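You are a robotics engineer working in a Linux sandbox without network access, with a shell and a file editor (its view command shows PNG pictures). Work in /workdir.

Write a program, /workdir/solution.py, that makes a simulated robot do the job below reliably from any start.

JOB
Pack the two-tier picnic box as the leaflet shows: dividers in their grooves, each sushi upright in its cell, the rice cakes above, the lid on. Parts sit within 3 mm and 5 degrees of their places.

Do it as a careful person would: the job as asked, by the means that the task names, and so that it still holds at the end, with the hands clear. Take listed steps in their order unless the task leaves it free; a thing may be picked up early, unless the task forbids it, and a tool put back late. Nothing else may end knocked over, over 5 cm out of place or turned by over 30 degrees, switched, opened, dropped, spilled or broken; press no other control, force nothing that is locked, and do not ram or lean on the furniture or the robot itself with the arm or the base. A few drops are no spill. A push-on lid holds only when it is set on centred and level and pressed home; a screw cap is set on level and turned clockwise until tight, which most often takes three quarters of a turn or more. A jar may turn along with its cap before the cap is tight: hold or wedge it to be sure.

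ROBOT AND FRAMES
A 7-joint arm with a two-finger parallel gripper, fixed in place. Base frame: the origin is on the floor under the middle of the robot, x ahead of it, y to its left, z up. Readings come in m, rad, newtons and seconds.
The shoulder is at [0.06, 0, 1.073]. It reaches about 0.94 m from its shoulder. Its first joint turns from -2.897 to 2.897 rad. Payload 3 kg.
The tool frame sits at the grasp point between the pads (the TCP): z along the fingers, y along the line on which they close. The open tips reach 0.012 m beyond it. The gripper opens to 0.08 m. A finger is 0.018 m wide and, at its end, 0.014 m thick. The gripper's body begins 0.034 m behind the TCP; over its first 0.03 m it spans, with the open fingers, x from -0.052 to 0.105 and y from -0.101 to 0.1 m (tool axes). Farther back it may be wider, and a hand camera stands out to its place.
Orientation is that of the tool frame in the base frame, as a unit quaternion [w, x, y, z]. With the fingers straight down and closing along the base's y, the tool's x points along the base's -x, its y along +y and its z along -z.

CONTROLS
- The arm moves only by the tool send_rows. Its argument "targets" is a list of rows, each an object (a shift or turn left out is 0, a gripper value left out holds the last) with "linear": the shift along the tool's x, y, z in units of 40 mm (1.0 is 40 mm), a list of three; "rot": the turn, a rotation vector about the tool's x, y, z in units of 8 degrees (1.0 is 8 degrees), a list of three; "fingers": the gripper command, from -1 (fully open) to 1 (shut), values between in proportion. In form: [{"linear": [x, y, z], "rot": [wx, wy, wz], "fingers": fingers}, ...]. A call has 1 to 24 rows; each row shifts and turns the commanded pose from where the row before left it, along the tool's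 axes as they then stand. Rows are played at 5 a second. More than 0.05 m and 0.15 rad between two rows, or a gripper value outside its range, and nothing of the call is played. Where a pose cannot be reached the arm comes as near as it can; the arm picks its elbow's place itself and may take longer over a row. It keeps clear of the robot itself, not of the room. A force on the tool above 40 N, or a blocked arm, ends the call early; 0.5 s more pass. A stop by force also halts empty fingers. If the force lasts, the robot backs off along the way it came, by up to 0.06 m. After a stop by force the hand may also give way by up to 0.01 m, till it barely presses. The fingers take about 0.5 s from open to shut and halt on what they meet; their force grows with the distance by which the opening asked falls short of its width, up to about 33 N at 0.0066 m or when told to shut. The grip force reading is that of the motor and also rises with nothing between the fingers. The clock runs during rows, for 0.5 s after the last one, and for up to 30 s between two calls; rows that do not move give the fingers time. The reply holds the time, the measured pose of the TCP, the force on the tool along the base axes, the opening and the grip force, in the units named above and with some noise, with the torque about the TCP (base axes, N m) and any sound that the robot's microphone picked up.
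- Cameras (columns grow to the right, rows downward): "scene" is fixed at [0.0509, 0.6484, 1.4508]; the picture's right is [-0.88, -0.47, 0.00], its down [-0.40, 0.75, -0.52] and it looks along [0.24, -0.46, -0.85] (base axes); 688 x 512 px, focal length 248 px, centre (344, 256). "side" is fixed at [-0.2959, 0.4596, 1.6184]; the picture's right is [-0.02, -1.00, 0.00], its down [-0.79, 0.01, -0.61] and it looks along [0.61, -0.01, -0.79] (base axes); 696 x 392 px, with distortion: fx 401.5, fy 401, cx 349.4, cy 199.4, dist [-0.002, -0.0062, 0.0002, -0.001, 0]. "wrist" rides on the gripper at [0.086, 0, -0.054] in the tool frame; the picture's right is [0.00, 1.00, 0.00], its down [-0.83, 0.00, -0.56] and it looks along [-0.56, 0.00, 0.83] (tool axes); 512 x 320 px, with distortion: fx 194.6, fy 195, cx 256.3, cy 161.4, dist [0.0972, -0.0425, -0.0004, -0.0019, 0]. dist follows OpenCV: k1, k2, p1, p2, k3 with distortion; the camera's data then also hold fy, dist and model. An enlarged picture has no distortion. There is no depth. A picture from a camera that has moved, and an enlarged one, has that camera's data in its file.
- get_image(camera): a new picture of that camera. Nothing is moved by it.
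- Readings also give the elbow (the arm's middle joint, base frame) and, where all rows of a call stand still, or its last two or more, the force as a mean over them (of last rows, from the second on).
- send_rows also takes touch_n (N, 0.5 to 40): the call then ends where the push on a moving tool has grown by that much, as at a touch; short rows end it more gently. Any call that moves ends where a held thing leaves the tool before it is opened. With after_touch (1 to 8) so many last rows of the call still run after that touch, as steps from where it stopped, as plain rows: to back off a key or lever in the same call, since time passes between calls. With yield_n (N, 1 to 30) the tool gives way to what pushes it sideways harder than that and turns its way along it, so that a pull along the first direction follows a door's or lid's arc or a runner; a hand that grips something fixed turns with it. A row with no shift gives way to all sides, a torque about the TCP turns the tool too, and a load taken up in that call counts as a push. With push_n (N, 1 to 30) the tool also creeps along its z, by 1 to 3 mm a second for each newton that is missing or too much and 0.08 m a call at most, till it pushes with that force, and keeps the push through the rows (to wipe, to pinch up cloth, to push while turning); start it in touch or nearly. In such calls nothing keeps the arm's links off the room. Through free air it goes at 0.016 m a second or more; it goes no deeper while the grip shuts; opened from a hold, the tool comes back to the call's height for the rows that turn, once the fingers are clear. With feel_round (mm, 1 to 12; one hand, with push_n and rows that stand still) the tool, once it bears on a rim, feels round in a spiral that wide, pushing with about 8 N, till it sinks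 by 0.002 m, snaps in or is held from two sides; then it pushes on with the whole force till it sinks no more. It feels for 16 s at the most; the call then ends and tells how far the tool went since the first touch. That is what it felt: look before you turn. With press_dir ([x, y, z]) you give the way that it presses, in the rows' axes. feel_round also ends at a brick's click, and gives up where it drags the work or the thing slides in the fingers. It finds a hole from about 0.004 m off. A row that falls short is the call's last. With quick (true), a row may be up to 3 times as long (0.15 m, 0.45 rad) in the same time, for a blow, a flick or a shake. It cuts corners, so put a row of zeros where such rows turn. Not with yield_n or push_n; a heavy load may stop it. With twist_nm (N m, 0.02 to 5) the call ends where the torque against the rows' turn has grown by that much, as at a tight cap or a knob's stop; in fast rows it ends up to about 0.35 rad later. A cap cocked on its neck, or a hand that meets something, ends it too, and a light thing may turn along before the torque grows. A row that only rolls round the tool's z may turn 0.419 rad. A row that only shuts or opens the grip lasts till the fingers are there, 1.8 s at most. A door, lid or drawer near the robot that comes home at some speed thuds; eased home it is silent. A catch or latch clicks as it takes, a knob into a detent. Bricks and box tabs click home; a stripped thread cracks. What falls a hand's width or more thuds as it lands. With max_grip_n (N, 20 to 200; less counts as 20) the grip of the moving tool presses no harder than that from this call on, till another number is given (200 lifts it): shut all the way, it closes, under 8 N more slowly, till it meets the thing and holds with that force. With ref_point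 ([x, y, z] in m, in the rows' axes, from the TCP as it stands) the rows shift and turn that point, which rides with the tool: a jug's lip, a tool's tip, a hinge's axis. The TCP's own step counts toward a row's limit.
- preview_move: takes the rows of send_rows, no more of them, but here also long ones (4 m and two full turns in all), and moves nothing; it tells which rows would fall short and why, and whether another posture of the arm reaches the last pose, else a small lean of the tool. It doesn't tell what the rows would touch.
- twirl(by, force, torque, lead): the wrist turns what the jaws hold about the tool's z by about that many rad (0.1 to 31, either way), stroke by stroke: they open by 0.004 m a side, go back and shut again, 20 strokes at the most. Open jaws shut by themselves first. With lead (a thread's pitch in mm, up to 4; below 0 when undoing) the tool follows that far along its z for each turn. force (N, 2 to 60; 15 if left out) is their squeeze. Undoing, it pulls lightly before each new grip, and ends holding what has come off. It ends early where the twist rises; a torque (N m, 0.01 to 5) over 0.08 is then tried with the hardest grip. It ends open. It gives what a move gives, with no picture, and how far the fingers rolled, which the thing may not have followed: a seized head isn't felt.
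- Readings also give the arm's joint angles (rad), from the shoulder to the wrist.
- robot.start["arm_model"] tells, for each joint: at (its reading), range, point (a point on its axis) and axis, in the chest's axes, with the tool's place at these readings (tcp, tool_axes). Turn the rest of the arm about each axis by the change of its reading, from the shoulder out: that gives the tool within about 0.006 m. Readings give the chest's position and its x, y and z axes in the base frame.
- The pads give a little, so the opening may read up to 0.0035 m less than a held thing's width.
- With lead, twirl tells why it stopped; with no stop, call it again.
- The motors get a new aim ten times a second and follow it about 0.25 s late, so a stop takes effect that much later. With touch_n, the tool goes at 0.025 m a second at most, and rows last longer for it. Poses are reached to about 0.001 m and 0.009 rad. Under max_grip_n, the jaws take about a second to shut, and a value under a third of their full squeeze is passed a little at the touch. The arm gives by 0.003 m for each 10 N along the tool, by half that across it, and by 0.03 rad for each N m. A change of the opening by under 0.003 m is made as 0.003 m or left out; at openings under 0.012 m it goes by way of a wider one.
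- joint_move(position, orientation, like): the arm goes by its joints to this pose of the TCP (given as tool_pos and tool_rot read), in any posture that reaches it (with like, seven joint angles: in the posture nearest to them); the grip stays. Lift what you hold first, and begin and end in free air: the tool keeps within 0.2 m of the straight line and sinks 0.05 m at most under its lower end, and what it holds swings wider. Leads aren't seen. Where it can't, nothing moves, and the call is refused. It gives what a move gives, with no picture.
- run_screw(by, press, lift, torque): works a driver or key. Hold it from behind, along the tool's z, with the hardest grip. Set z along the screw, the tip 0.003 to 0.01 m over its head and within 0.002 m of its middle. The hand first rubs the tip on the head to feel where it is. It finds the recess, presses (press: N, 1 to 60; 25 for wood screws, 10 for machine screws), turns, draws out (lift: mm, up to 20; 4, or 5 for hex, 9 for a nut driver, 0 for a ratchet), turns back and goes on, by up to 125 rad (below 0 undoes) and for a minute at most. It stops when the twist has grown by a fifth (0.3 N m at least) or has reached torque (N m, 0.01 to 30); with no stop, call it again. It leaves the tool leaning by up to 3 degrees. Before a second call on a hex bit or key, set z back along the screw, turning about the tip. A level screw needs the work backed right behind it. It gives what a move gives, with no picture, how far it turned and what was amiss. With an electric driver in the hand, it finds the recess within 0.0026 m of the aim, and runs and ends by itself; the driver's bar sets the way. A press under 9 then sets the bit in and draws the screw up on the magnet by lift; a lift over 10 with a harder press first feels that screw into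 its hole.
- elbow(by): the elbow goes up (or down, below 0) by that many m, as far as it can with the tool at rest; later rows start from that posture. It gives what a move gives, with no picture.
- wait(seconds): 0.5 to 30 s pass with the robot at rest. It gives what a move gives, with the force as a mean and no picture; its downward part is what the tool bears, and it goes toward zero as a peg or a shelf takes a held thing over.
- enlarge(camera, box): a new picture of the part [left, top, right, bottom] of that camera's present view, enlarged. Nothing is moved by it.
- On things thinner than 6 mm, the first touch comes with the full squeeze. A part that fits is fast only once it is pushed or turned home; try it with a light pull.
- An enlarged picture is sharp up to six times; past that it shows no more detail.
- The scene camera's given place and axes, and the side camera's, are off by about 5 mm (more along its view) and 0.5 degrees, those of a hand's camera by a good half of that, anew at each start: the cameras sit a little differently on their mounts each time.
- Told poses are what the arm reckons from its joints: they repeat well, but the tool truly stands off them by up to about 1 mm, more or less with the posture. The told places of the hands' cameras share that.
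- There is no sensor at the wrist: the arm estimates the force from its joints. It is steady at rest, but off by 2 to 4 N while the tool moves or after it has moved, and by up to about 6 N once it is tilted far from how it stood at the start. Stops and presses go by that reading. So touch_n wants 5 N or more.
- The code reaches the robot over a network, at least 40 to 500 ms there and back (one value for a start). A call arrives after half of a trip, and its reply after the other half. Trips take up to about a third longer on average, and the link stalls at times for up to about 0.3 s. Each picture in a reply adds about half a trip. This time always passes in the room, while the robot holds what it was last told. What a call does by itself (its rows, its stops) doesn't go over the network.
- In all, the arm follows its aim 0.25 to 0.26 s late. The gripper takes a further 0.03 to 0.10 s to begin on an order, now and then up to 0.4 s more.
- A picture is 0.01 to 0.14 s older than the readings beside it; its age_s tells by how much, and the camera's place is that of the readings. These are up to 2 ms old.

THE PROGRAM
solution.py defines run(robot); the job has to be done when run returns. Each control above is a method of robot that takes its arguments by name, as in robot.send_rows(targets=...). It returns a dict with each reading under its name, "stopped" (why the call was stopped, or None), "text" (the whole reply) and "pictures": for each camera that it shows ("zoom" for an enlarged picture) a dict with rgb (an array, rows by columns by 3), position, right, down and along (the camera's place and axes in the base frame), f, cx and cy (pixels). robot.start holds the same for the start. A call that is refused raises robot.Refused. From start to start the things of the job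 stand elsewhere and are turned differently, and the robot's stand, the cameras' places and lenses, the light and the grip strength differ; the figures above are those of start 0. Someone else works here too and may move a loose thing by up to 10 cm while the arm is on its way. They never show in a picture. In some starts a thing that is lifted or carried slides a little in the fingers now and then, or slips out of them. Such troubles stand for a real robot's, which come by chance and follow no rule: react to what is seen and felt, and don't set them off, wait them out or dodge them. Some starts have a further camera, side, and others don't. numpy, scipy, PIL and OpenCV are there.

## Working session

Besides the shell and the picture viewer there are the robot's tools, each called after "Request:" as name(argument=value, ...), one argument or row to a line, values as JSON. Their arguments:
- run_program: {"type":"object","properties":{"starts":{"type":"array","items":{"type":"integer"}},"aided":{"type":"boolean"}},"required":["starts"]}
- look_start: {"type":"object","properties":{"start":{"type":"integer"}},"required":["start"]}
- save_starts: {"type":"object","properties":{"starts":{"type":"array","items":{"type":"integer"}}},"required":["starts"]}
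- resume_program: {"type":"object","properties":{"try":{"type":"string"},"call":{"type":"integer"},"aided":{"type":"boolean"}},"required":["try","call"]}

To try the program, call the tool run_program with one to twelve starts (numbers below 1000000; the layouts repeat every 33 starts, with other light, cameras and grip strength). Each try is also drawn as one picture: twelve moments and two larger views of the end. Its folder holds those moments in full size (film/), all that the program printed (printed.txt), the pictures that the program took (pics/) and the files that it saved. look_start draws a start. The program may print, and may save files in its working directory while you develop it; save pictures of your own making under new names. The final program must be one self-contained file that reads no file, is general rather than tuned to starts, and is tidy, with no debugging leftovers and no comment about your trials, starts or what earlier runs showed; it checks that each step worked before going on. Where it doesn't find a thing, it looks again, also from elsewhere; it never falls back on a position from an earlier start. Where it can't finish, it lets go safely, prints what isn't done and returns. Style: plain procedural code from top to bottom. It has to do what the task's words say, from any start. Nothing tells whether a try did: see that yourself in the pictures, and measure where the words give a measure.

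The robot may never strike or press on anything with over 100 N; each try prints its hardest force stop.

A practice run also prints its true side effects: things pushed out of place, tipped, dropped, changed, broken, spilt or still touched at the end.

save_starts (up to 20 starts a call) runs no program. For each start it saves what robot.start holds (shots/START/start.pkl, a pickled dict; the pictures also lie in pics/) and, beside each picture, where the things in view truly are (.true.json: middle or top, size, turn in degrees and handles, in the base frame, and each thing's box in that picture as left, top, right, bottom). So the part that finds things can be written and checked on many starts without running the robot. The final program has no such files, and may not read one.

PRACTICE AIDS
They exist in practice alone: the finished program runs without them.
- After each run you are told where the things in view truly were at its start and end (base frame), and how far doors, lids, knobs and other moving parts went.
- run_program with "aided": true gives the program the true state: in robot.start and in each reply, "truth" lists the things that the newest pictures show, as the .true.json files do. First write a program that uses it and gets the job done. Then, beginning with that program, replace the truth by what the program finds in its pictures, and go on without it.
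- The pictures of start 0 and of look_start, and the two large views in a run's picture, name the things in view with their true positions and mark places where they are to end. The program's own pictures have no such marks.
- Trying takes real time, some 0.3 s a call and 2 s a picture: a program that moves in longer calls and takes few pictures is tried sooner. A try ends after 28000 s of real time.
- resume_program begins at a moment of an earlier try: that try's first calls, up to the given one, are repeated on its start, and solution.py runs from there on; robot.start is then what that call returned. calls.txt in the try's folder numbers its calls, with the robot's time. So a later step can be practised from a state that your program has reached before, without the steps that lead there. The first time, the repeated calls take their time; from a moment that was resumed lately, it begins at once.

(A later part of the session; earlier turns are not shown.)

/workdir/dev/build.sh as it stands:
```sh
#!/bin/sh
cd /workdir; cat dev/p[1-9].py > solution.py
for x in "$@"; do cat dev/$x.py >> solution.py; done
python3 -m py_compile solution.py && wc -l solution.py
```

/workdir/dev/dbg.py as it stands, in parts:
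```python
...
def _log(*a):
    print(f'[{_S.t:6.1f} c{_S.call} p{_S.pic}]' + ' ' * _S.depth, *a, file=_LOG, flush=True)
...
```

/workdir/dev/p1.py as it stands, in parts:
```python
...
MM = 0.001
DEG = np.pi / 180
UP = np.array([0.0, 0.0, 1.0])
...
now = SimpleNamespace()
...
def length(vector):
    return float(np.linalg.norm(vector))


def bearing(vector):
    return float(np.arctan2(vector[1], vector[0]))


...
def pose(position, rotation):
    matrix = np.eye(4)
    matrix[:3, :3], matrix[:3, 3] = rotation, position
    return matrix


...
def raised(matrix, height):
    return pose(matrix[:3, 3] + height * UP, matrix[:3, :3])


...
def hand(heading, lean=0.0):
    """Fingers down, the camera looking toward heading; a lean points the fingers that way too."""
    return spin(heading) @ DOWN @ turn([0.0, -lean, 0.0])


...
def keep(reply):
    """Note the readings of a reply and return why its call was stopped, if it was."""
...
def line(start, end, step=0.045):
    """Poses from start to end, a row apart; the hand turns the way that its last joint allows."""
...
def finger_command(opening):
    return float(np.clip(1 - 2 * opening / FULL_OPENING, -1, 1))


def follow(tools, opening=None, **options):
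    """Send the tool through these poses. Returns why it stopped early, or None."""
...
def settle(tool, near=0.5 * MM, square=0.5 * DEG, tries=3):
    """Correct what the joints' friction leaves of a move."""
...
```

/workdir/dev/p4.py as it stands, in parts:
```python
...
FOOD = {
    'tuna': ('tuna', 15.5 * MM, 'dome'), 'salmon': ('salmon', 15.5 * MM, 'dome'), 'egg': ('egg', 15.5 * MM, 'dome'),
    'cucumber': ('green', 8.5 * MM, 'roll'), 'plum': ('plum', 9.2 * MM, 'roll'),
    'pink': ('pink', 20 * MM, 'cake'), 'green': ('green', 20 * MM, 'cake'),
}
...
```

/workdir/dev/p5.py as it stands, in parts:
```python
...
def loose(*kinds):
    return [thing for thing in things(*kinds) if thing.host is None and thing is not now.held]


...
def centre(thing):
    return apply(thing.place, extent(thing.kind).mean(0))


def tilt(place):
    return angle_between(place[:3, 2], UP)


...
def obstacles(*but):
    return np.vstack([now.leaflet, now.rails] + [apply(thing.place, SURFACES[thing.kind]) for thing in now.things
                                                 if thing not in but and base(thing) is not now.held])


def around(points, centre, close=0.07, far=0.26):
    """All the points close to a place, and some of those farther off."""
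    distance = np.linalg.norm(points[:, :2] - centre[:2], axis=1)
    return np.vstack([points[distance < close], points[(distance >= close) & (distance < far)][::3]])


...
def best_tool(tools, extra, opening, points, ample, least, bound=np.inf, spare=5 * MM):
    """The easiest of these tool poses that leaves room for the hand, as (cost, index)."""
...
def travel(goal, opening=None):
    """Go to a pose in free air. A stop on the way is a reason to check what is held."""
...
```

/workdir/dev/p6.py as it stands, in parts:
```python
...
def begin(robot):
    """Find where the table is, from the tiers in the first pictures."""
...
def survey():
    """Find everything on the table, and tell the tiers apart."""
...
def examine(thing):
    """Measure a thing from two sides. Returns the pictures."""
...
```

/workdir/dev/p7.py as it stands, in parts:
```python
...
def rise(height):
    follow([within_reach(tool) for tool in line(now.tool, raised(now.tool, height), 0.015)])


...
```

```bash
cd /workdir && cat dev/x2.py; echo ------; diff <(sed -n '/======== debug hooks/,$p' runs/013_start4/solution.py) /dev/null | tail -75 | cut -c1-220; echo; ls runs/013_start4; tail -50 runs/013_start4/log.txt | cut -c1-250
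```

```text
def _width(p, th):
    col = FOOD[th.kind][0]
    m = np.zeros_like(p.open_view); cover(p, apply(th.place, hull(th.kind, 4 * MM) if FOOD[th.kind][2] != 'roll' else circle(15 * MM, 27.6 * MM)[0]), m, 1)
    k = (likeness(p, col) > .5) & (m > 0); ys, xs = np.nonzero(k)
    if len(xs) < 20: return 0
    return 100 * xs.std() / ys.std()
def _rows(seq, **k):
    s = keep(now.robot.send_rows(targets=[{'fingers': finger_command(q * MM)} for q in seq], **k))
    return f"{now.opening*1e3:.1f}/{now.squeeze:.1f}" + ('!' if s else '')
def _mv(seq, **k):
    s = keep(now.robot.send_rows(targets=[{'fingers': finger_command(q * MM), 'linear': [0, 0, 0.006 * (-1) ** i]} for i, q in enumerate(seq)], **k))
    return f"{now.opening*1e3:.1f}/{now.squeeze:.1f}" + ('!' if s else '')
def _do(name):
    g = 20 if name.endswith('20') else 200
    if name.startswith('move'): return _mv([31.5] * 6, max_grip_n=g)
    if name.startswith('still'): return _rows([31.5], max_grip_n=g)
    if name.startswith('slope'): return _mv([38, 37, 36, 35, 34, 33, 32, 31.5, 31.5, 31.5], max_grip_n=g)
def _exp(robot):
    begin(robot); survey(); v = int(abs(now.correction[0, 3]) * 1e7) % 6
    N = ['move', 'move20', 'still20', 'still', 'slope', 'hold']; n = dict(roll=v, dome=v, cake=v)
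    for th in sorted(loose(*FOOD), key=lambda t: bearing(centre(t) - now.shoulder)):
        sh = FOOD[th.kind][2]
        if length((centre(th) - now.shoulder)[:2]) > 0.77 or sh == 'cake': continue
        try: examine(th)
        except Trouble: continue
        if tilt(th.place) > 6 * DEG: continue
        th.place[:3, :3] = np.eye(3); name = N[n[sh] % 6]; n[sh] += 1; tip = 10.5 if sh == 'dome' else 16
        TT = np.array([pose(th.place[:3, 3] + (tip + 12) * MM * UP, hand(h * DEG)) for h in range(0, 360, 10)])
        i = best_tool(TT, 0, 0.048, around(obstacles(th), centre(th)), 8 * MM, 4 * MM)[1]
        if i is None: continue
        T = TT[i]; travel(raised(T, 0.045), 0.048); follow(line(now.tool, T, 0.012)); settle(T); _rows([38.5]); _rows([38.5])
        w = [_width(look(th), th)]; o = []
        for i in range(6 if name == 'hold' else 30):
            if name == 'hold':
                o.append(_do('still'))
                for _ in range(4):
                    keep(now.robot.wait(seconds=2)); o.append(f"({now.opening*1e3:.1f}/{now.squeeze:.1f})")
            else: o.append(_do(name))
            follow([T], 0.0385); 
            if i % 3 == 2:
                _rows([38.5]); w.append(_width(look(th), th))
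                if w[-1] < 0.972 * w[0]: break
        _log('TRIAL', th.kind, name, len(o), 'w', np.array(w), *o)
        _rows([48], max_grip_n=200); rise(0.05)
_run = _exp
------
<         _rec(who, pictures, kind=th.kind, start=start, place=r[0], share=r[1])
<     return r
< _WATCH = {'check_grip', 'pick', 'track', 'examine', 'calibrate', 'survey', 'verify', 'seated_well', 'check_place', 'refit'}
< def _ff(r, kind, pictures, middle):
<     _rec('food', pictures, kind=kind, start=pose(middle, np.eye(3)), place=r[0], share=r[1]); return f'{kind} {r[1]:.2f} {_ps(r[0])} {_err(kind, r[0])}'
< _wrap('fit_food', _ff)
< _wrap('survey', lambda r: f'table {now.table*1e3:.1f} leaflet {len(now.leaflet)} corr {now.correction[:3,3]*1e3} {turn_vector(now.correction[:3,:3])/DEG}\n' + '\n'.join(f'      {t.kind} {_ps(t.place)} d{length((centre(
< _wrap('find_dividers', lambda r: [t.kind for t in loose(*DIVIDER_LENGTH)])
< _wrap('pack', None, lambda s: f'==================== {s}')
< def _gs(g):
<     z = g[:3, 2]; return f'lean {np.degrees(angle_between(z, -UP)):.0f} at {g[:3,3]*1e3}'
< _wrap('plan', lambda r, *a: f'{r[0]:.1f} ' + (_gs(r[2].tool) + f' worldlean {np.degrees(angle_between((r[1] @ r[2].tool)[:3,2], -UP)):.0f}' if r[2] else ''))
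< _wrap('pick', lambda r, *a: f'opening {now.opening*1e3:.1f} squeeze {now.squeeze:.1f}')
< _wrap('restage', None, lambda *a: '')
< _wrap('put_away', None, lambda *a: '')
< _wrap('notches', lambda r, *a: round(r, 2))
< _wrap('search', lambda r, *a: r)
< def _lg():
<     h = [t for t in things(*TIERS) if t is not now.held]; h = min(h, key=lambda t: length((carried() - t.place)[:3, 3] - 0.02 * UP))
<     return f'{now.held.kind} rel {h.kind} {_ps(inverse(h.place) @ carried())} F{now.force} open {now.opening*1e3:.1f} sq {now.squeeze:.1f}'
< _wrap('let_go', None, _lg)
< _wrap('travel'); _wrap('set_down'); _wrap('examine')
< _run = run
< def run(robot):
<     t0 = _time.time()
<     try: _run(_Proxy(robot))
<     except Exception: _log(_tb.format_exc()); print(_tb.format_exc()[-600:])
<     _log('END real', round(_time.time() - t0), 'cpu', round(_time.process_time()))
<     _pickle.dump(dict(recs=_S.recs, now={k: v for k, v in vars(now).items() if k in ('shoulder', 'table', 'mount', 'leaflet', 'rails')}), open('recs.pkl', 'wb'))
< 
< def _width(p, th):
<     col = FOOD[th.kind][0]
<     m = np.zeros_like(p.open_view); cover(p, apply(th.place, hull(th.kind, 4 * MM) if FOOD[th.kind][2] != 'roll' else circle(15 * MM, 27.6 * MM)[0]), m, 1)
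<     k = (likeness(p, col) > .5) & (m > 0); ys, xs = np.nonzero(k)
<     if len(xs) < 20: return 0
<     return 100 * xs.std() / ys.std()
< def _rows(seq, **k):
<     s = keep(now.robot.send_rows(targets=[{'fingers': finger_command(q * MM)} for q in seq], **k))
<     return f"{now.opening*1e3:.1f}/{now.squeeze:.1f}" + ('!' if s else '')
< def _mv(seq, **k):
<     s = keep(now.robot.send_rows(targets=[{'fingers': finger_command(q * MM), 'linear': [0, 0, 0.006 * (-1) ** i]} for i, q in enumerate(seq)], **k))
<     return f"{now.opening*1e3:.1f}/{now.squeeze:.1f}" + ('!' if s else '')
< def _do(name):
<     g = 20 if name.endswith('20') else 200
<     if name.startswith('move'): return _mv([31.5] * 6, max_grip_n=g)
<     if name.startswith('still'): return _rows([31.5], max_grip_n=g)
<     if name.startswith('slope'): return _mv([38, 37, 36, 35, 34, 33, 32, 31.5, 31.5, 31.5], max_grip_n=g)
< def _exp(robot):
<     begin(robot); survey(); v = int(abs(now.correction[0, 3]) * 1e7) % 6
<     N = ['move', 'move20', 'still20', 'still', 'slope', 'hold']; n = dict(roll=v, dome=v, cake=v)
<     for th in sorted(loose(*FOOD), key=lambda t: bearing(centre(t) - now.shoulder)):
<         sh = FOOD[th.kind][2]
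<         if length((centre(th) - now.shoulder)[:2]) > 0.77 or sh == 'cake': continue
<         try: examine(th)
<         except Trouble: continue
<         if tilt(th.place) > 6 * DEG: continue
<         th.place[:3, :3] = np.eye(3); name = N[n[sh] % 6]; n[sh] += 1; tip = 10.5 if sh == 'dome' else 16
<         TT = np.array([pose(th.place[:3, 3] + (tip + 12) * MM * UP, hand(h * DEG)) for h in range(0, 360, 10)])
<         i = best_tool(TT, 0, 0.048, around(obstacles(th), centre(th)), 8 * MM, 4 * MM)[1]
<         if i is None: continue
<         T = TT[i]; travel(raised(T, 0.045), 0.048); follow(line(now.tool, T, 0.012)); settle(T); _rows([38.5]); _rows([38.5])
<         w = [_width(look(th), th)]; o = []
<         for i in range(6 if name == 'hold' else 30):
<             if name == 'hold':
<                 o.append(_do('still'))
<                 for _ in range(4):
<                     keep(now.robot.wait(seconds=2)); o.append(f"({now.opening*1e3:.1f}/{now.squeeze:.1f})")
<             else: o.append(_do(name))
<             follow([T], 0.0385); 
<             if i % 3 == 2:
<                 _rows([38.5]); w.append(_width(look(th), th))
<                 if w[-1] < 0.972 * w[0]: break
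<         _log('TRIAL', th.kind, name, len(o), 'w', np.array(w), *o)
<         _rows([48], max_grip_n=200); rise(0.05)
< _run = _exp

calls.txt
film
film.png
log.txt
pics
printed.txt
recs.pkl
solution.py
[ 150.1 c115 p33] STOP send_rows 6 {'max_grip_n': 20} stopped in row 3: the held thing left the tool; the commanded pose is now the measured one F [-0.7 -1.3 -0.9]
[ 156.4 c121 p34] STOP send_rows 6 {'max_grip_n': 20} stopped in row 4: the held thing left the tool; the commanded pose is now the measured one F [-0.3 -0.3 -1.6]
[ 162.6 c127 p35] STOP send_rows 6 {'max_grip_n': 20} stopped in row 2: the held thing left the tool; the commanded pose is now the measured one F [-0.7 -0.2 -0.8]
[ 165.1 c129 p35] STOP send_rows 6 {'max_grip_n': 20} stopped in row 3: the held thing left the tool; the commanded pose is now the measured one F [-0.8 -0.2 -0.9]
[ 167.1 c131 p35] STOP send_rows 6 {'max_grip_n': 20} stopped in row 4: the held thing left the tool; the commanded pose is now the measured one F [-0.8 -0.3 -0.8]
[ 169.2 c134 p36] TRIAL egg move20 30 w [136.1 135.  136.1 141.7 140.3 137.5 139.4 136.  140.7 139.7 137.2] 30.8/1.7! 30.7/1.4! 31.0/1.4! 31.0/1.3! 31.0/1.1! 30.8/1.1! 31.7/1.0 31.0/1.6! 30.8/1.5! 31.0/1.6! 30.8/1.8! 30.8/1.6! 30.8/1.3! 31.7/0.6 30.7
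[ 179.5 c141 p39]  fit_food -> plum 0.72 [279.5 421.9 750.4] y-0.0 t0.0  (0.5s)
[ 284.3 c226 p50] TRIAL plum move20 30 w [169.9 167.1 166.6 166.7 168.3 167.8 167.9 167.7 166.6 167.3 169.5] 31.7/1.2 32.8/0.2 32.8/0.0 32.8/0.1 32.8/0.0 32.0/0.1 31.8/0.1 32.0/1.6 33.0/0.0 33.0/0.0 33.0/0.0 33.0/0.2 33.0/0.2 33.0/0.2 31.7/2.0 32.8/0
[ 294.9 c233 p53]  fit_food -> cucumber 0.82 [206.9 305.1 740.2] y0.0 t0.0  (0.5s)
[ 303.8 c242 p54] STOP send_rows 1 {'max_grip_n': 20} stopped in row 1: the held thing left the tool; the commanded pose is now the measured one F [-1.7 -0.1 -0.2]
[ 309.4 c246 p54] STOP send_rows 1 {'max_grip_n': 20} stopped in row 1: the held thing left the tool; the commanded pose is now the measured one F [-1.2 -1.9 -0.7]
[ 325.6 c265 p57] TRIAL cucumber still20 9 w [157.2 153.9 156.9 152.5] 30.6/1.1! 31.9/0.1 31.7/1.9! 32.8/0.0 32.8/0.1 32.8/0.0 30.0/1.8 33.0/0.0 33.0/0.0
[ 330.6 c269 p58]  examine TROUBLE the salmon piece is not where it was
[ 339.9 c275 p61]  fit_food -> egg 0.88 [254.  650.3 740.2] y-0.0 t0.0  (0.4s)
[ 348.2 c283 p62] STOP send_rows 1 {'max_grip_n': 20} stopped in row 1: the held thing left the tool; the commanded pose is now the measured one F [-1.8 -1.4 -2.1]
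[ 353.7 c289 p63] STOP send_rows 1 {'max_grip_n': 20} stopped in row 1: the held thing left the tool; the commanded pose is now the measured one F [-1.5 -0.9 -1.3]
[ 356.2 c291 p63] STOP send_rows 1 {'max_grip_n': 20} stopped in row 1: the held thing left the tool; the commanded pose is now the measured one F [-1.6 -0.9 -1.3]
[ 358.7 c293 p63] STOP send_rows 1 {'max_grip_n': 20} stopped in row 1: the held thing left the tool; the commanded pose is now the measured one F [-1.6 -0.9 -1.3]
[ 361.6 c297 p64] STOP send_rows 1 {'max_grip_n': 20} stopped in row 1: the held thing left the tool; the commanded pose is now the measured one F [-1.5 -0.9 -1.2]
[ 364.0 c299 p64] STOP send_rows 1 {'max_grip_n': 20} stopped in row 1: the held thing left the tool; the commanded pose is now the measured one F [-1.5 -0.8 -1.3]
[ 369.3 c305 p65] STOP send_rows 1 {'max_grip_n': 20} stopped in row 1: the held thing left the tool; the commanded pose is now the measured one F [-1.1 -0.6 -1.5]
[ 376.7 c313 p66] STOP send_rows 1 {'max_grip_n': 20} stopped in row 1: the held thing left the tool; the commanded pose is now the measured one F [-1.  -0.4 -1.4]
[ 378.9 c315 p66] STOP send_rows 1 {'max_grip_n': 20} stopped in row 1: the held thing left the tool; the commanded pose is now the measured one F [-0.6 -0.5 -0.8]
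[ 381.3 c317 p66] STOP send_rows 1 {'max_grip_n': 20} stopped in row 1: the held thing left the tool; the commanded pose is now the measured one F [-0.8 -0.5 -0.8]
[ 384.2 c321 p67] STOP send_rows 1 {'max_grip_n': 20} stopped in row 1: the held thing left the tool; the commanded pose is now the measured one F [-0.6 -0.6 -0.8]
[ 386.8 c323 p67] STOP send_rows 1 {'max_grip_n': 20} stopped in row 1: the held thing left the tool; the commanded pose is now the measured one F [-0.8 -0.4 -0.7]
[ 389.4 c325 p67] STOP send_rows 1 {'max_grip_n': 20} stopped in row 1: the held thing left the tool; the commanded pose is now the measured one F [-0.7 -0.5 -0.7]
[ 392.4 c329 p68] STOP send_rows 1 {'max_grip_n': 20} stopped in row 1: the held thing left the tool; the commanded pose is now the measured one F [-0.8 -0.5 -0.7]
[ 396.7 c333 p68] STOP send_rows 1 {'max_grip_n': 20} stopped in row 1: the held thing left the tool; the commanded pose is now the measured one F [-0.7 -0.5 -0.6]
[ 404.7 c341 p69] STOP send_rows 1 {'max_grip_n': 20} stopped in row 1: the held thing left the tool; the commanded pose is now the measured one F [-0.6 -1.5 -1.1]
[ 408.1 c345 p70] STOP send_rows 1 {'max_grip_n': 20} stopped in row 1: the held thing left the tool; the commanded pose is now the measured one F [-0.4 -0.9 -0.9]
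[ 410.3 c347 p70] STOP send_rows 1 {'max_grip_n': 20} stopped in row 1: the held thing left the tool; the commanded pose is now the measured one F [-0.5 -0.5 -1.9]
[ 415.4 c353 p71] STOP send_rows 1 {'max_grip_n': 20} stopped in row 1: the held thing left the tool; the commanded pose is now the measured one F [-1.  -1.  -2.6]
[ 417.2 c355 p71] STOP send_rows 1 {'max_grip_n': 20} stopped in row 1: the held thing left the tool; the commanded pose is now the measured one F [-1.5 -2.  -3. ]
[ 419.7 c357 p71] STOP send_rows 1 {'max_grip_n': 20} stopped in row 1: the held thing left the tool; the commanded pose is now the measured one F [-1.5 -1.9 -2.9]
[ 421.8 c360 p72] TRIAL egg still20 30 w [128.5 127.8 128.1 127.4 127.7 127.4 127.5 127.2 127.8 127.9 128.4] 31.4/0.8 30.8/1.7! 31.2/2.0 30.8/1.9! 31.0/1.7! 31.0/1.5! 30.7/1.4! 31.0/1.7! 31.9/1.6 31.0/1.2! 31.9/1.2 31.2/2.5 31.0/1.5! 31.0/2.0! 31.0/1
[ 427.7 c364 p73]  examine TROUBLE the tuna piece is not where it was
[ 437.1 c371 p76]  fit_food -> cucumber 0.80 [137.4 446.6 750.1] y-0.0 t0.0  (0.6s)
[ 445.9 c380 p77] STOP send_rows 1 {'max_grip_n': 200} stopped in row 1: the held thing left the tool; the commanded pose is now the measured one F [-2.1 -1.2  0. ]
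[ 452.2 c387 p78] TRIAL cucumber still 3 w [155.5 151. ] 31.8/0.1! 31.7/0.0 31.8/0.4
[ 464.4 c395 p81]  fit_food -> tuna 0.84 [114.4 678.4 740.2] y0.0 t0.0  (0.5s)
[ 473.4 c404 p82] STOP send_rows 1 {'max_grip_n': 200} stopped in row 1: the held thing left the tool; the commanded pose is now the measured one F [-0.4  0.8  0.1]
[ 475.9 c406 p82] STOP send_rows 1 {'max_grip_n': 200} stopped in row 1: the held thing left the tool; the commanded pose is now the measured one F [-0.3  1.   0.8]
[ 483.6 c414 p83] STOP send_rows 1 {'max_grip_n': 200} stopped in row 1: the held thing left the tool; the commanded pose is now the measured one F [ 0.6 -0.2 -1.4]
[ 485.5 c416 p83] STOP send_rows 1 {'max_grip_n': 200} stopped in row 1: the held thing left the tool; the commanded pose is now the measured one F [ 0.  -0.8 -1.1]
[ 511.0 c443 p87] TRIAL tuna still 15 w [132.2 131.9 128.9 129.5 128.8 128.4] 30.7/2.0! 29.3/3.2! 31.6/1.1 31.9/1.1 31.1/0.0! 31.3/0.2! 31.6/0.6 31.8/0.6 29.9/1.8 30.0/1.6 30.0/1.9 30.0/1.9 29.9/1.9 30.0/1.5 29.9/1.7
[ 523.0 c451 p90]  fit_food -> salmon 0.85 [ 38.1 602.4 740.1] y0.0 t0.0  (0.4s)
[ 532.8 c460 p91] STOP send_rows 10 {'max_grip_n': 200} stopped in row 9: the held thing left the tool; the commanded pose is now the measured one F [-1.6 -0.2 -1.2]
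[ 542.0 c467 p92] TRIAL salmon slope 3 w [132.2 122.5] 31.9/0.1! 32.9/0.1 32.9/0.1
[ 544.9 c469 p92] END real 502 cpu 10
```

```bash
cd /workdir && grep -h TRIAL runs/013_*/log.txt | sed 's/^\[[^]]*\] TRIAL //' | grep -E "slope|hold" | sed 's/w \[[^]]*\]/&\n     /' | cut -c1-330; echo; grep -h TRIAL runs/012_*/log.txt | sed 's/^\[[^]]*\] TRIAL //' | cut -c1-330 | head -24
```

```text
egg slope 3 w [128.  121.8]
      31.6/0.1 32.8/0.1 32.8/0.1
egg hold 30 w [130.3 129.3 127.5]
      30.8/1.5! (30.8/1.3) (30.8/1.4) (30.8/1.6) (30.8/1.7) 29.6/3.2! (31.6/0.3) (31.6/0.5) (31.6/0.5) (31.6/0.5) 32.0/0.9 (31.6/0.5) (31.6/0.2) (31.6/0.5) (31.6/0.3) 30.0/4.7 (32.0/0.1) (31.2/0.7) (31.6/0.5) (31.6/0.3) 31.6/0.6 (31.6/0.5) (31.6/0.3) (31.6/0.6) (31.6/0.9) 31.6/1.0 (31.6/0.6) (31.6/0.3) (31.6/0.2) (31.6/0.3)
plum hold 30 w [171.9 170.6 171.8]
      31.2/0.0 (31.6/0.7) (31.6/0.3) (31.6/0.7) (31.6/0.8) 32.0/1.4 (32.4/1.6) (32.4/2.3) (32.4/2.1) (32.4/2.0) 32.0/1.9 (32.0/2.5) (32.0/1.4) (32.0/1.4) (32.0/1.8) 31.6/0.7 (31.6/0.5) (31.6/1.1) (31.6/0.8) (31.6/0.2) 32.0/1.0 (31.6/0.3) (31.6/0.8) (31.6/0.4) (31.6/0.3) 32.0/0.4 (32.0/0.2) (32.0/1.0) (32.0/0.4) (32.0/0.5)
salmon slope 6 w [123.6 120.5 119.1]
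      31.6/0.0! 30.4/1.1 30.4/1.0 32.0/0.3 32.0/0.7 32.8/0.1
salmon slope 3 w [132.2 122.5]
      31.9/0.1! 32.9/0.1 32.9/0.1
tuna hold 15 w [139.  127.9]
      31.5/0.1! (31.5/0.5) (31.5/0.7) (31.5/0.6) (31.5/0.5) 31.5/0.0 (31.5/0.0) (31.5/0.1) (31.5/0.5) (31.5/0.6) 31.7/0.1 (31.7/0.2) (31.7/0.6) (31.7/0.0) (31.7/0.2)
cucumber hold 30 w [141.7 141.5 139.9]
      30.4/1.6 (30.4/1.4) (30.4/2.0) (30.4/2.3) (30.4/1.3) 31.5/0.8 (31.5/1.1) (31.5/1.5) (31.5/0.9) (31.5/1.3) 30.4/2.4! (30.4/2.0) (30.4/1.8) (30.4/1.7) (30.4/2.2) 31.5/1.2! (31.5/0.8) (31.5/0.6) (31.5/1.4) (31.5/1.3) 30.1/2.4! (30.1/2.0) (30.1/2.1) (30.1/2.0) (30.1/2.4) 31.5/0.8! (31.5/0.5) (31.5/1.3) (31.5/0.7) (31.5/0.7)
salmon slope 3 w [131.1 122.5]
      26.9/18.1 32.2/0.1 32.2/0.1
tuna slope 3 w [133.4 126.6]
      31.7/2.8 31.7/0.7 29.5/2.1!
egg hold 30 w [127.9 125.  122.8]
      30.8/1.3! (30.8/1.0) (30.6/1.2) (30.8/1.5) (30.6/1.9) 32.1/1.3 (31.7/1.0) (31.7/1.1) (31.7/1.0) (31.7/0.5) 30.8/7.3 (31.7/0.2) (31.7/0.8) (31.7/0.4) (31.7/0.3) 31.9/0.0 (31.5/0.6) (31.5/0.1) (31.5/0.9) (31.5/1.0) 31.7/0.9 (31.7/1.0) (31.7/0.4) (31.7/0.0) (31.7/0.6) 31.9/0.3 (31.9/0.6) (31.9/0.4) (31.9/0.1) (31.9/0.2)
cucumber slope 30 w [151.1 150.1 149.5 148.9 149.4 148.7 148.8 148.2 148.6 148.  149.4]
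      30.8/1.7! 31.7/1.0 31.7/0.1! 30.4/1.7 31.5/1.5 31.9/0.0 33.0/0.0 33.0/0.1 33.0/0.1 33.0/0.0 33.0/0.1 33.0/0.0 33.0/0.0 33.0/0.1 33.0/0.1 33.0/0.0 33.0/0.0 33.0/0.1 33.0/0.1 33.0/0.2 33.0/0.0 33.0/0.1 33.0/0.0 33.0/0.1 33.0/0.0 33.0/0.1 33.0/0.1 33.0/0.0 33.0/0.0 33.0/0.1
cucumber hold 15 w [152.9 147.8]
      30.4/4.5 (31.5/1.0) (31.7/1.7) (31.7/1.5) (31.5/0.8) 31.9/0.1 (31.7/0.6) (31.7/0.0) (31.7/0.9) (31.7/0.3) 29.9/1.7 (29.9/2.1) (29.9/1.7) (29.9/1.1) (29.9/1.7)

egg direct20 24 w [127.7 126.6 126.8 126.6 126.7 126.4 126.7 126.7 126.4] 30.6/1.6! 30.6/1.3! 30.6/1.7! 30.6/1.9! 30.8/1.2! 30.9/1.1! 30.9/1.8 30.8/2.7 30.7/2.4 30.9/2.8 31.1/2.2 30.8/2.0 30.6/0.8! 30.9/1.4 30.6/0.7! 30.7/1.8 30.6/1.6 30.0/1.9! 30.7/1.1! 30.6/1.1! 30.6/1.1! 30.2/1.8! 30.8/2.1 30.6/1.2!
salmon two 6 w [125.7 124.3 118.2] 34.1/0.0>31.3/1.1 34.3/0.1>28.5/3.5! 34.5/0.0>28.6/3.3! 34.6/0.1>30.9/1.2! 34.8/0.0>31.2/0.8! 34.2/0.0>30.8/0.0!
tuna two20 21 w [127.9 127.1 127.  127.2 127.1 126.9 127.1 120.3] 34.6/0.1>30.9/0.7! 34.8/0.1>31.1/1.1! 35.0/0.1>31.2/0.9 34.3/0.1>28.5/3.3! 34.5/0.1>28.6/3.1! 34.5/0.1>29.9/2.0! 34.8/0.1>31.1/1.4! 34.1/0.1>31.3/0.3 34.1/0.0>31.5/1.3 34.1/0.1>31.5/1.2 34.3/0.1>28.3/3.4 34.5/0.2>29.8/2.2! 34.8/0.1>31.1/0.6! 34.1/0.0>31.5/1.2 34.5
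cucumber direct20 24 w [161.7 160.4 160.3 160.5 160.  158.5 159.2 158.2 159. ] 31.3/2.5 31.5/1.4 30.9/2.6 30.9/2.8 30.8/1.0! 30.6/1.8! 31.1/2.7 31.3/2.5 30.9/2.3 30.6/1.7! 30.6/2.0! 30.7/2.1 30.6/1.5! 30.8/1.3! 31.1/1.2 31.5/1.6 30.7/1.6! 31.1/1.9 30.7/1.2! 30.6/1.8! 30.8/1.6! 30.8/2.3 30.6/1.8! 30.6/2.2
plum two 24 w [167.4 165.4 165.5 164.7 164.7 165.9 164.7 163.6 162.4] 34.5/0.1>30.8/1.6! 34.8/0.1>31.1/1.1! 34.1/0.0>31.3/0.9 34.3/0.1>29.6/2.3 34.7/0.0>30.9/1.3! 35.0/0.1>31.2/1.3 34.3/0.1>28.6/3.6! 34.5/0.0>30.2/1.5! 34.1/0.0>31.5/1.4 34.3/0.0>28.6/4.0! 34.5/0.1>30.0/1.8! 34.1/0.1>31.3/1.1 34.5/0.0>29.8/2.8 34.7/0.1>31.2/2.0 3
salmon ramp 9 w [127.4 126.5 126.7 119.7] 31.3/1.0 30.7/1.6! 31.5/1.5 30.0/1.5! 31.1/0.9 31.5/1.2 28.6/3.1! 30.9/1.1 31.5/0.1
tuna light 24 w [128.5 127.6 128.3 128.  127.8 128.4 128.5 128.4 128.4] 35.0/0.0>32.2/0.6 35.2/0.1>29.3/3.3 35.4/0.0>30.4/1.4 35.4/0.1>30.6/1.3 35.5/0.0>31.9/0.7! 35.7/0.1>32.0/0.8! 35.0/0.0>32.2/0.7 35.2/0.0>30.6/7.6 35.7/0.2>32.0/1.6 35.0/0.0>32.2/1.2 35.2/0.1>29.3/3.0 35.4/0.0>30.6/1.8 35.5/0.2>30.9/2.4 35.7/0.0>32.0/0.7! 35.
egg direct 9 w [128.9 127.7 127.4 122.7] 31.3/1.2 28.7/3.8! 30.9/1.3! 31.3/1.3 28.7/4.2! 30.9/1.6! 31.3/2.0 31.1/1.2! 31.1/0.5
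salmon ramp 15 w [126.5 127.2 127.7 127.3 127.4 119.3] 40.0/0.1! 30.4/2.0! 30.0/1.9! 30.5/1.5! 30.9/1.4 31.4/0.7 30.7/1.3! 31.1/1.0 30.9/1.3! 31.2/0.9 28.4/2.5! 29.8/2.0! 31.2/0.8 30.7/1.2! 30.7/0.8
egg light 24 w [107.7 107.3 107.  106.9 106.4 106.9 106.3 107.  106.9] 35.7/0.2>31.9/0.8! 34.9/0.1>32.1/0.6! 35.1/0.1>32.3/0.2 35.3/0.0>30.7/2.5 35.6/0.1>31.9/0.5! 34.9/0.0>32.1/0.4! 35.1/0.0>32.3/0.8 35.3/0.0>30.7/1.7 35.7/0.0>31.9/0.7! 34.9/0.1>32.1/1.0! 35.1/0.2>32.3/0.8 35.3/0.1>30.8/2.1 35.7/0.0>31.9/0.8! 34.9/0.0>32.1/1.0!
tuna direct 24 w [100.1 103.  103.6 103.8 104.8 104.8 104.2 105.2 104.7] 31.6/2.9 31.9/2.1 31.5/2.4 31.1/0.2 31.1/0.0 31.1/0.0 31.1/0.1 31.1/0.0 31.1/0.0 31.1/0.2 31.1/0.0 31.1/0.1 31.1/0.0 31.1/0.0 31.1/0.0 31.1/0.1 31.1/0.0 31.1/0.1 31.1/0.1 31.1/0.1 31.1/0.1 31.1/0.1 31.1/0.1 31.1/0.0
cucumber ramp 18 w [163.7 162.6 162.2 161.4 162.  161.  154.7] 31.4/0.7 28.7/3.8! 30.9/1.4! 31.4/1.1 30.9/1.6! 30.7/1.4! 30.9/1.0! 31.4/1.2 29.8/2.5! 31.1/1.2! 31.4/0.9 30.0/1.4! 31.2/1.0 28.6/3.7! 30.4/1.5 30.1/3.1 31.2/0.6 30.7/0.3
salmon direct20 24 w [129.6 128.6 128.5 128.6 128.3 128.7 128.6 127.9 128.7] 30.7/1.5! 30.7/1.3! 30.7/1.6! 30.9/1.8 30.7/1.4! 30.7/1.3! 30.7/1.3! 30.7/1.7! 30.9/1.5! 30.9/2.6 30.7/2.0! 30.9/2.2 30.9/2.1 31.1/1.1 31.4/1.6 30.9/1.9! 31.1/1.8 31.1/2.4 30.8/1.5! 30.7/1.8! 30.7/1.6! 30.9/1.6! 30.8/1.0! 30.7/2.0!
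egg two 24 w [127.6 126.5 126.1 126.5 126.8 126.8 126.8 126.8 126.7] 34.7/0.0>30.9/1.3! 34.0/0.0>31.4/1.6 34.3/0.1>29.8/2.2! 34.9/0.1>31.1/1.2! 34.2/0.0>31.4/0.9 34.3/0.1>30.0/1.6! 34.0/0.0>31.4/1.1 34.3/0.1>28.6/3.4! 34.4/0.0>30.5/1.8! 34.4/0.0>30.4/1.3! 34.4/0.0>29.8/2.2! 34.9/0.1>31.1/1.1! 34.2/0.1>30.7/1.7! 34.7/0.1>30.9/0.8
plum light 3 w [174.4 167.6] 35.0/0.1>32.2/1.0 35.1/0.1>32.2/0.0 35.1/0.1>32.2/0.0
cucumber direct 6 w [163.7 160.3 159.5] 31.4/1.0 29.5/2.4! 30.8/1.1! 31.1/1.2! 31.4/0.7 29.7/2.3!
tuna two20 6 w [132.4 130.8 124.5] 34.7/0.1>30.9/1.7! 34.0/0.1>31.4/1.9 34.2/0.1>28.7/3.4! 34.6/0.1>30.9/1.3! 34.9/0.0>31.2/1.1! 34.2/0.1>31.4/0.0!
egg two20 15 w [126.5 126.6 126.5 126.6 126.2 120. ] 34.7/0.0>31.0/0.7! 36.0/0.1>31.4/1.1 36.4/0.1>31.0/1.8! 35.9/0.1>31.4/1.9 36.2/0.0>30.2/6.5 36.1/0.1>31.4/1.4 36.5/0.1>31.1/1.5 33.4/0.2>31.0/1.9! 35.8/0.0>31.3/1.7 36.6/0.0>31.2/1.1 36.4/0.1>31.0/1.4! 36.0/0.0>31.4/1.3 33.4/0.4>31.0/2.0! 35.8/0.1>31.2/1.5 36.1/0.1>30.8/0.2!
plum two20 24 w [0 0 0 0 0 0 0 0 0] 35.8/0.1>30.7/0.0 35.8/0.0>30.7/0.1 36.0/0.0>31.0/0.0 36.2/0.0>31.3/0.0 36.2/0.0>31.3/0.0 36.2/0.1>31.2/0.1 33.5/0.0>30.5/0.1 34.2/0.0>31.2/0.1 36.5/0.0>31.0/0.1 35.9/0.0>31.0/0.1 35.9/0.0>31.0/0.1 35.9/0.1>31.0/0.0 35.8/0.0>30.8/0.0 35.8/0.1>30.8/0.0 35.8/0.1>30.8/0.0 35.8/0.0>30.8/0.1 36.1/0
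cucumber ramp 24 w [159.4 157.8 157.3 158.2 157.7 155.8 157.3 155.6 155.2] 31.3/1.2 30.0/2.0! 31.3/0.9 30.8/0.9! 31.1/1.0 31.4/1.8 30.4/2.0 31.4/0.8 30.2/2.1 28.9/3.7! 31.1/1.3 30.8/1.4! 31.2/1.0! 30.8/1.2! 31.2/1.5 31.0/7.6 31.0/1.1! 31.3/0.6 30.8/1.1! 31.2/1.2! 30.7/1.2! 31.2/1.2 31.4/0.7 30.8/2.4
salmon ramp 24 w [125.4 123.8 122.9 124.  123.9 123.9 124.4 123.7 123.1] 31.2/0.7 31.0/6.7 31.1/1.6 31.4/1.0 30.2/1.6! 28.6/3.8! 30.8/1.3! 31.2/1.6 31.0/1.7! 31.0/1.4! 31.3/0.8 31.0/1.4! 31.3/1.2 31.0/1.3! 31.2/1.0 28.6/3.7! 31.1/1.8 31.4/1.3 31.2/0.8 31.0/1.6! 31.3/1.6 31.0/1.0! 31.3/1.1 28.8/3.3!
egg light 9 w [129.4 128.4 128.7 124. ] 35.8/0.1>32.0/0.6! 35.0/0.1>32.2/0.5 35.2/0.0>30.8/2.3 35.6/0.1>31.9/0.7! 34.8/0.2>32.0/0.7 35.0/0.2>32.2/0.3 35.2/0.0>26.6/14.4 35.3/0.1>32.3/0.0 35.3/0.0>32.3/0.0
cucumber light 24 w [160.8 162.2 161.5 161.7 159.9 159.1 159.6 159.2 158.4] 35.0/0.1>32.2/0.2 35.2/0.0>31.0/2.7 35.8/0.1>32.0/0.8! 35.0/0.1>32.2/0.7 35.2/0.1>32.8/0.1 34.8/0.0>32.0/0.7 35.0/0.0>32.2/1.1 35.3/0.0>30.8/2.4 35.8/0.1>31.9/0.6 34.9/0.0>32.2/0.5 35.0/0.0>29.3/21.3 35.6/0.0>31.9/0.8 34.8/0.1>32.0/0.4 35.0/0.0>32.2/0.4 
tuna direct 21 w [129.7 129.1 129.8 128.9 128.2 129.2 128.7 118.8] 31.4/0.8 28.8/3.2! 31.4/1.6 28.8/3.9! 31.4/1.5 30.4/2.2! 30.4/1.2! 30.4/1.5! 30.4/1.9! 30.4/1.8! 30.4/2.1! 28.8/3.3! 31.4/1.0 28.8/3.5! 31.1/1.8 31.4/1.2 30.4/1.4! 30.4/1.5! 30.4/1.7! 25.0/11.8! 31.4/0.0
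```

```bash
cd /workdir && cat > dev/x3.py <<'EOF'

def _rows(seq, **k):
    s = keep(now.robot.send_rows(targets=[{'fingers': finger_command(q * MM)} for q in seq], **k))
    return f"{now.opening*1e3:.1f}/{now.squeeze:.1f}" + ('!' if s else '')
def _sq(n=2):
    v = []
    for _ in range(n): keep(now.robot.wait(seconds=0.5)); v.append(now.squeeze)
    return 33.05 - now.opening * 1e3 - np.mean(v) / 0.85, f"({now.opening*1e3:.1f}/{np.mean(v):.1f})"
def _exp(robot):
    begin(robot); survey()
    for th in sorted(loose(*FOOD), key=lambda t: bearing(centre(t) - now.shoulder)):
        sh = FOOD[th.kind][2]
        if length((centre(th) - now.shoulder)[:2]) > 0.77 or sh == 'cake': continue
        try: examine(th)
        except Trouble: continue
        if tilt(th.place) > 6 * DEG: continue
        th.place[:3, :3] = np.eye(3); tip = 12 if sh == 'dome' else 16
        name = dict(tuna='second', cucumber='second', salmon='30.5', egg='31.0', plum='twirl')[th.kind]
        TT = np.array([pose(th.place[:3, 3] + (tip + 12) * MM * UP, hand(h * DEG)) for h in range(0, 360, 10)])
        i = best_tool(TT, 0, 0.048, around(obstacles(th), centre(th)), 8 * MM, 4 * MM)[1]
        if i is None: continue
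        T = TT[i]; travel(raised(T, 0.045), 0.048); follow(line(now.tool, T, 0.012)); settle(T); _rows([40]); o = []; bad = 0
        if name == 'twirl':
            for k in (dict(lead=-1), dict(lead=-1), dict(lead=1)):
                try:
                    r = now.robot.twirl(by=-0.1 if k['lead'] < 0 else 0.1, force=3, **k); keep(r); o.append(r['text'][:600].replace('\n', ' | ') + _sq()[1])
                except now.robot.Refused as e: o.append(str(e))
                _rows([40]); follow(line(now.tool, T, 0.012))
            o.append(_rows([31.5]) + _sq()[1])
        elif name == 'second':
            o.append(_rows([31.5])); d0, s = _sq(3); o.append(s)
            for i in range(24):
                a = _rows([28.3]); d, s = _sq(); o.append(a + s)
                bad = bad + 1 if d > max(d0, 0) + 1.7 else 0
                if bad > 1: break
                o.append('<' + _rows([31.5]))
        else:
            for i in range(30):
                a = _rows([float(name)]); d, s = _sq(); o.append(a + s)
                bad = bad + 1 if d > 1.4 else 0
                if bad > 1: break
                _rows([40])
                if now.opening < 0.038: _rows([40])
        _log('TRIAL', th.kind, name, i, np.round(th.place[:2, 3], 3), *o)
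        _rows([48]); _rows([48]); rise(0.05)
_run = _exp
EOF
dev/build.sh dbg x3
```

```text
1835 solution.py
```

Request:
run_program(
  starts=[45,46,37],
)

```text
start 45: the program ran to its end; ended at 826 s after 566 calls; force stops 0; side effects: pb tuna0 broken; pb cucumber0 broken; pb cucumber1 broken; pb plum0 broken; picture: runs/016_start45/film.png
truly, at the start (base frame, m): lower tier middle [0.65, 0.415, 0.767], turned -128.0 degrees; upper tier middle [0.853, 0.23, 0.765], turned -25.0 degrees; picnic box lid middle [0.425, 0.629, 0.754], turned 40.0 degrees; long notched divider middle [0.533, 0.321, 0.756], turned -45.0 degrees; long notched divider middle [0.513, 0.301, 0.756], turned -45.0 degrees; short notched divider middle [0.494, 0.281, 0.756], turned -45.0 degrees; short notched divider middle [0.474, 0.262, 0.756], turned -45.0 degrees; plain divider middle [0.454, 0.242, 0.756], turned -45.0 degrees; salmon sushi middle [0.19, 0.579, 0.758], turned 43.0 degrees; salmon sushi middle [0.171, 0.484, 0.754], turned 117.0 degrees; tuna sushi middle [0.15, 0.616, 0.754], turned 165.0 degrees; tuna sushi middle [0.533, 0.519, 0.754], turned -54.0 degrees; egg sushi middle [0.349, 0.762, 0.754], turned -165.0 degrees; egg sushi middle [0.367, 0.346, 0.764], turned -170.0 degrees; cucumber roll middle [0.332, 0.416, 0.763], turned -101.0 degrees; cucumber roll middle [0.256, 0.46, 0.763], turned 84.0 degrees
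truly, at the end (base frame, m): lower tier middle [0.65, 0.415, 0.767], turned -128.0 degrees; upper tier middle [0.853, 0.23, 0.765], turned -25.0 degrees; picnic box lid middle [0.425, 0.629, 0.754], turned 40.0 degrees; long notched divider middle [0.533, 0.321, 0.756], turned -45.0 degrees; long notched divider middle [0.513, 0.301, 0.756], turned -45.0 degrees; short notched divider middle [0.494, 0.281, 0.756], turned -45.0 degrees; short notched divider middle [0.474, 0.262, 0.756], turned -45.0 degrees; plain divider middle [0.454, 0.242, 0.756], turned -45.0 degrees; salmon sushi middle [0.189, 0.579, 0.758], turned 43.0 degrees; salmon sushi middle [0.171, 0.484, 0.754], turned 117.0 degrees; tuna sushi middle [0.15, 0.616, 0.754], turned 165.0 degrees; tuna sushi middle [0.533, 0.519, 0.754], turned -54.0 degrees; egg sushi middle [0.349, 0.762, 0.754], turned -165.0 degrees; egg sushi middle [0.367, 0.346, 0.764], turned -170.0 degrees; cucumber roll middle [0.331, 0.417, 0.763], turned -99.0 degrees; cucumber roll middle [0.255, 0.459, 0.763], turned 89.0 degrees

start 46: the program ran to its end; ended at 613 s after 471 calls; force stops 0; side effects: pb tuna0 broken; pb tuna1 broken; pb cucumber0 broken; pb cucumber1 broken; pb plum0 broken; picture: runs/016_start46/film.png
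truly, at the start (base frame, m): lower tier middle [0.619, 0.336, 0.767], turned -45.0 degrees; upper tier middle [0.821, 0.166, 0.765], turned -44.0 degrees; picnic box lid middle [0.453, 0.523, 0.754], turned -47.0 degrees; long notched divider middle [0.533, 0.25, 0.756], turned -45.0 degrees; long notched divider middle [0.513, 0.231, 0.756], turned -45.0 degrees; short notched divider middle [0.494, 0.211, 0.756], turned -45.0 degrees; short notched divider middle [0.474, 0.191, 0.756], turned -45.0 degrees; plain divider middle [0.454, 0.171, 0.756], turned -45.0 degrees; salmon sushi middle [0.234, 0.638, 0.754], turned 150.0 degrees; salmon sushi middle [0.388, 0.397, 0.764], turned -165.0 degrees; tuna sushi middle [0.238, 0.37, 0.754], turned -125.0 degrees; tuna sushi middle [0.36, 0.326, 0.764], turned -88.0 degrees; egg sushi middle [0.41, 0.716, 0.754], turned -7.0 degrees; egg sushi middle [0.173, 0.584, 0.754], turned -149.0 degrees; cucumber roll middle [0.294, 0.502, 0.763], turned 65.0 degrees; cucumber roll middle [0.349, 0.238, 0.753], turned 178.0 degrees
truly, at the end (base frame, m): lower tier middle [0.619, 0.336, 0.767], turned -45.0 degrees; upper tier middle [0.821, 0.166, 0.765], turned -44.0 degrees; picnic box lid middle [0.453, 0.523, 0.754], turned -47.0 degrees; long notched divider middle [0.533, 0.25, 0.756], turned -45.0 degrees; long notched divider middle [0.513, 0.231, 0.756], turned -45.0 degrees; short notched divider middle [0.494, 0.211, 0.756], turned -45.0 degrees; short notched divider middle [0.474, 0.191, 0.756], turned -45.0 degrees; plain divider middle [0.454, 0.171, 0.756], turned -45.0 degrees; salmon sushi middle [0.234, 0.638, 0.754], turned 156.0 degrees; salmon sushi middle [0.388, 0.396, 0.764], turned -164.0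 degrees; tuna sushi middle [0.24, 0.37, 0.754], turned -127.0 degrees; tuna sushi middle [0.36, 0.324, 0.764], turned -94.0 degrees; egg sushi middle [0.41, 0.716, 0.754], turned -7.0 degrees; egg sushi middle [0.173, 0.582, 0.754], turned -152.0 degrees; cucumber roll middle [0.295, 0.501, 0.763], turned 64.0 degrees; cucumber roll middle [0.35, 0.238, 0.753], turned -179.0 degrees

start 37: the program ran to its end; ended at 670 s after 460 calls; force stops 0; side effects: pb tuna0 broken; pb tuna1 broken; pb cucumber1 broken; pb plum0 broken; picture: runs/016_start37/film.png
truly, at the start (base frame, m): lower tier middle [0.537, 0.396, 0.767], turned 111.0 degrees; upper tier middle [0.712, 0.209, 0.765], turned 133.0 degrees; picnic box lid middle [0.381, 0.572, 0.754], turned -144.0 degrees; long notched divider middle [0.427, 0.286, 0.756], turned -45.0 degrees; long notched divider middle [0.407, 0.266, 0.756], turned -45.0 degrees; short notched divider middle [0.388, 0.246, 0.756], turned -45.0 degrees; short notched divider middle [0.368, 0.226, 0.756], turned -45.0 degrees; plain divider middle [0.348, 0.206, 0.756], turned -45.0 degrees; salmon sushi middle [0.038, 0.601, 0.754], turned -16.0 degrees; salmon sushi middle [0.195, 0.403, 0.764], turned -112.0 degrees; tuna sushi middle [0.151, 0.37, 0.754], turned 127.0 degrees; tuna sushi middle [0.114, 0.677, 0.754], turned -51.0 degrees; egg sushi middle [0.309, 0.361, 0.764], turned 26.0 degrees; egg sushi middle [0.254, 0.649, 0.754], turned 83.0 degrees; cucumber roll middle [0.206, 0.304, 0.753], turned 156.0 degrees; cucumber roll middle [0.137, 0.445, 0.763], turned 63.0 degrees
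truly, at the end (base frame, m): lower tier middle [0.537, 0.396, 0.767], turned 111.0 degrees; upper tier middle [0.712, 0.209, 0.765], turned 133.0 degrees; picnic box lid middle [0.381, 0.572, 0.754], turned -144.0 degrees; long notched divider middle [0.427, 0.286, 0.756], turned -45.0 degrees; long notched divider middle [0.407, 0.266, 0.756], turned -45.0 degrees; short notched divider middle [0.388, 0.246, 0.756], turned -45.0 degrees; short notched divider middle [0.368, 0.226, 0.756], turned -45.0 degrees; plain divider middle [0.348, 0.206, 0.756], turned -45.0 degrees; salmon sushi middle [0.039, 0.601, 0.754], turned -15.0 degrees; salmon sushi middle [0.196, 0.403, 0.764], turned -111.0 degrees; tuna sushi middle [0.152, 0.369, 0.754], turned 128.0 degrees; tuna sushi middle [0.115, 0.676, 0.754], turned -53.0 degrees; egg sushi middle [0.31, 0.36, 0.764], turned 25.0 degrees; egg sushi middle [0.255, 0.649, 0.754], turned 86.0 degrees; cucumber roll middle [0.206, 0.303, 0.753], turned 149.0 degrees; cucumber roll middle [0.138, 0.444, 0.763], turned 59.0 degrees
```

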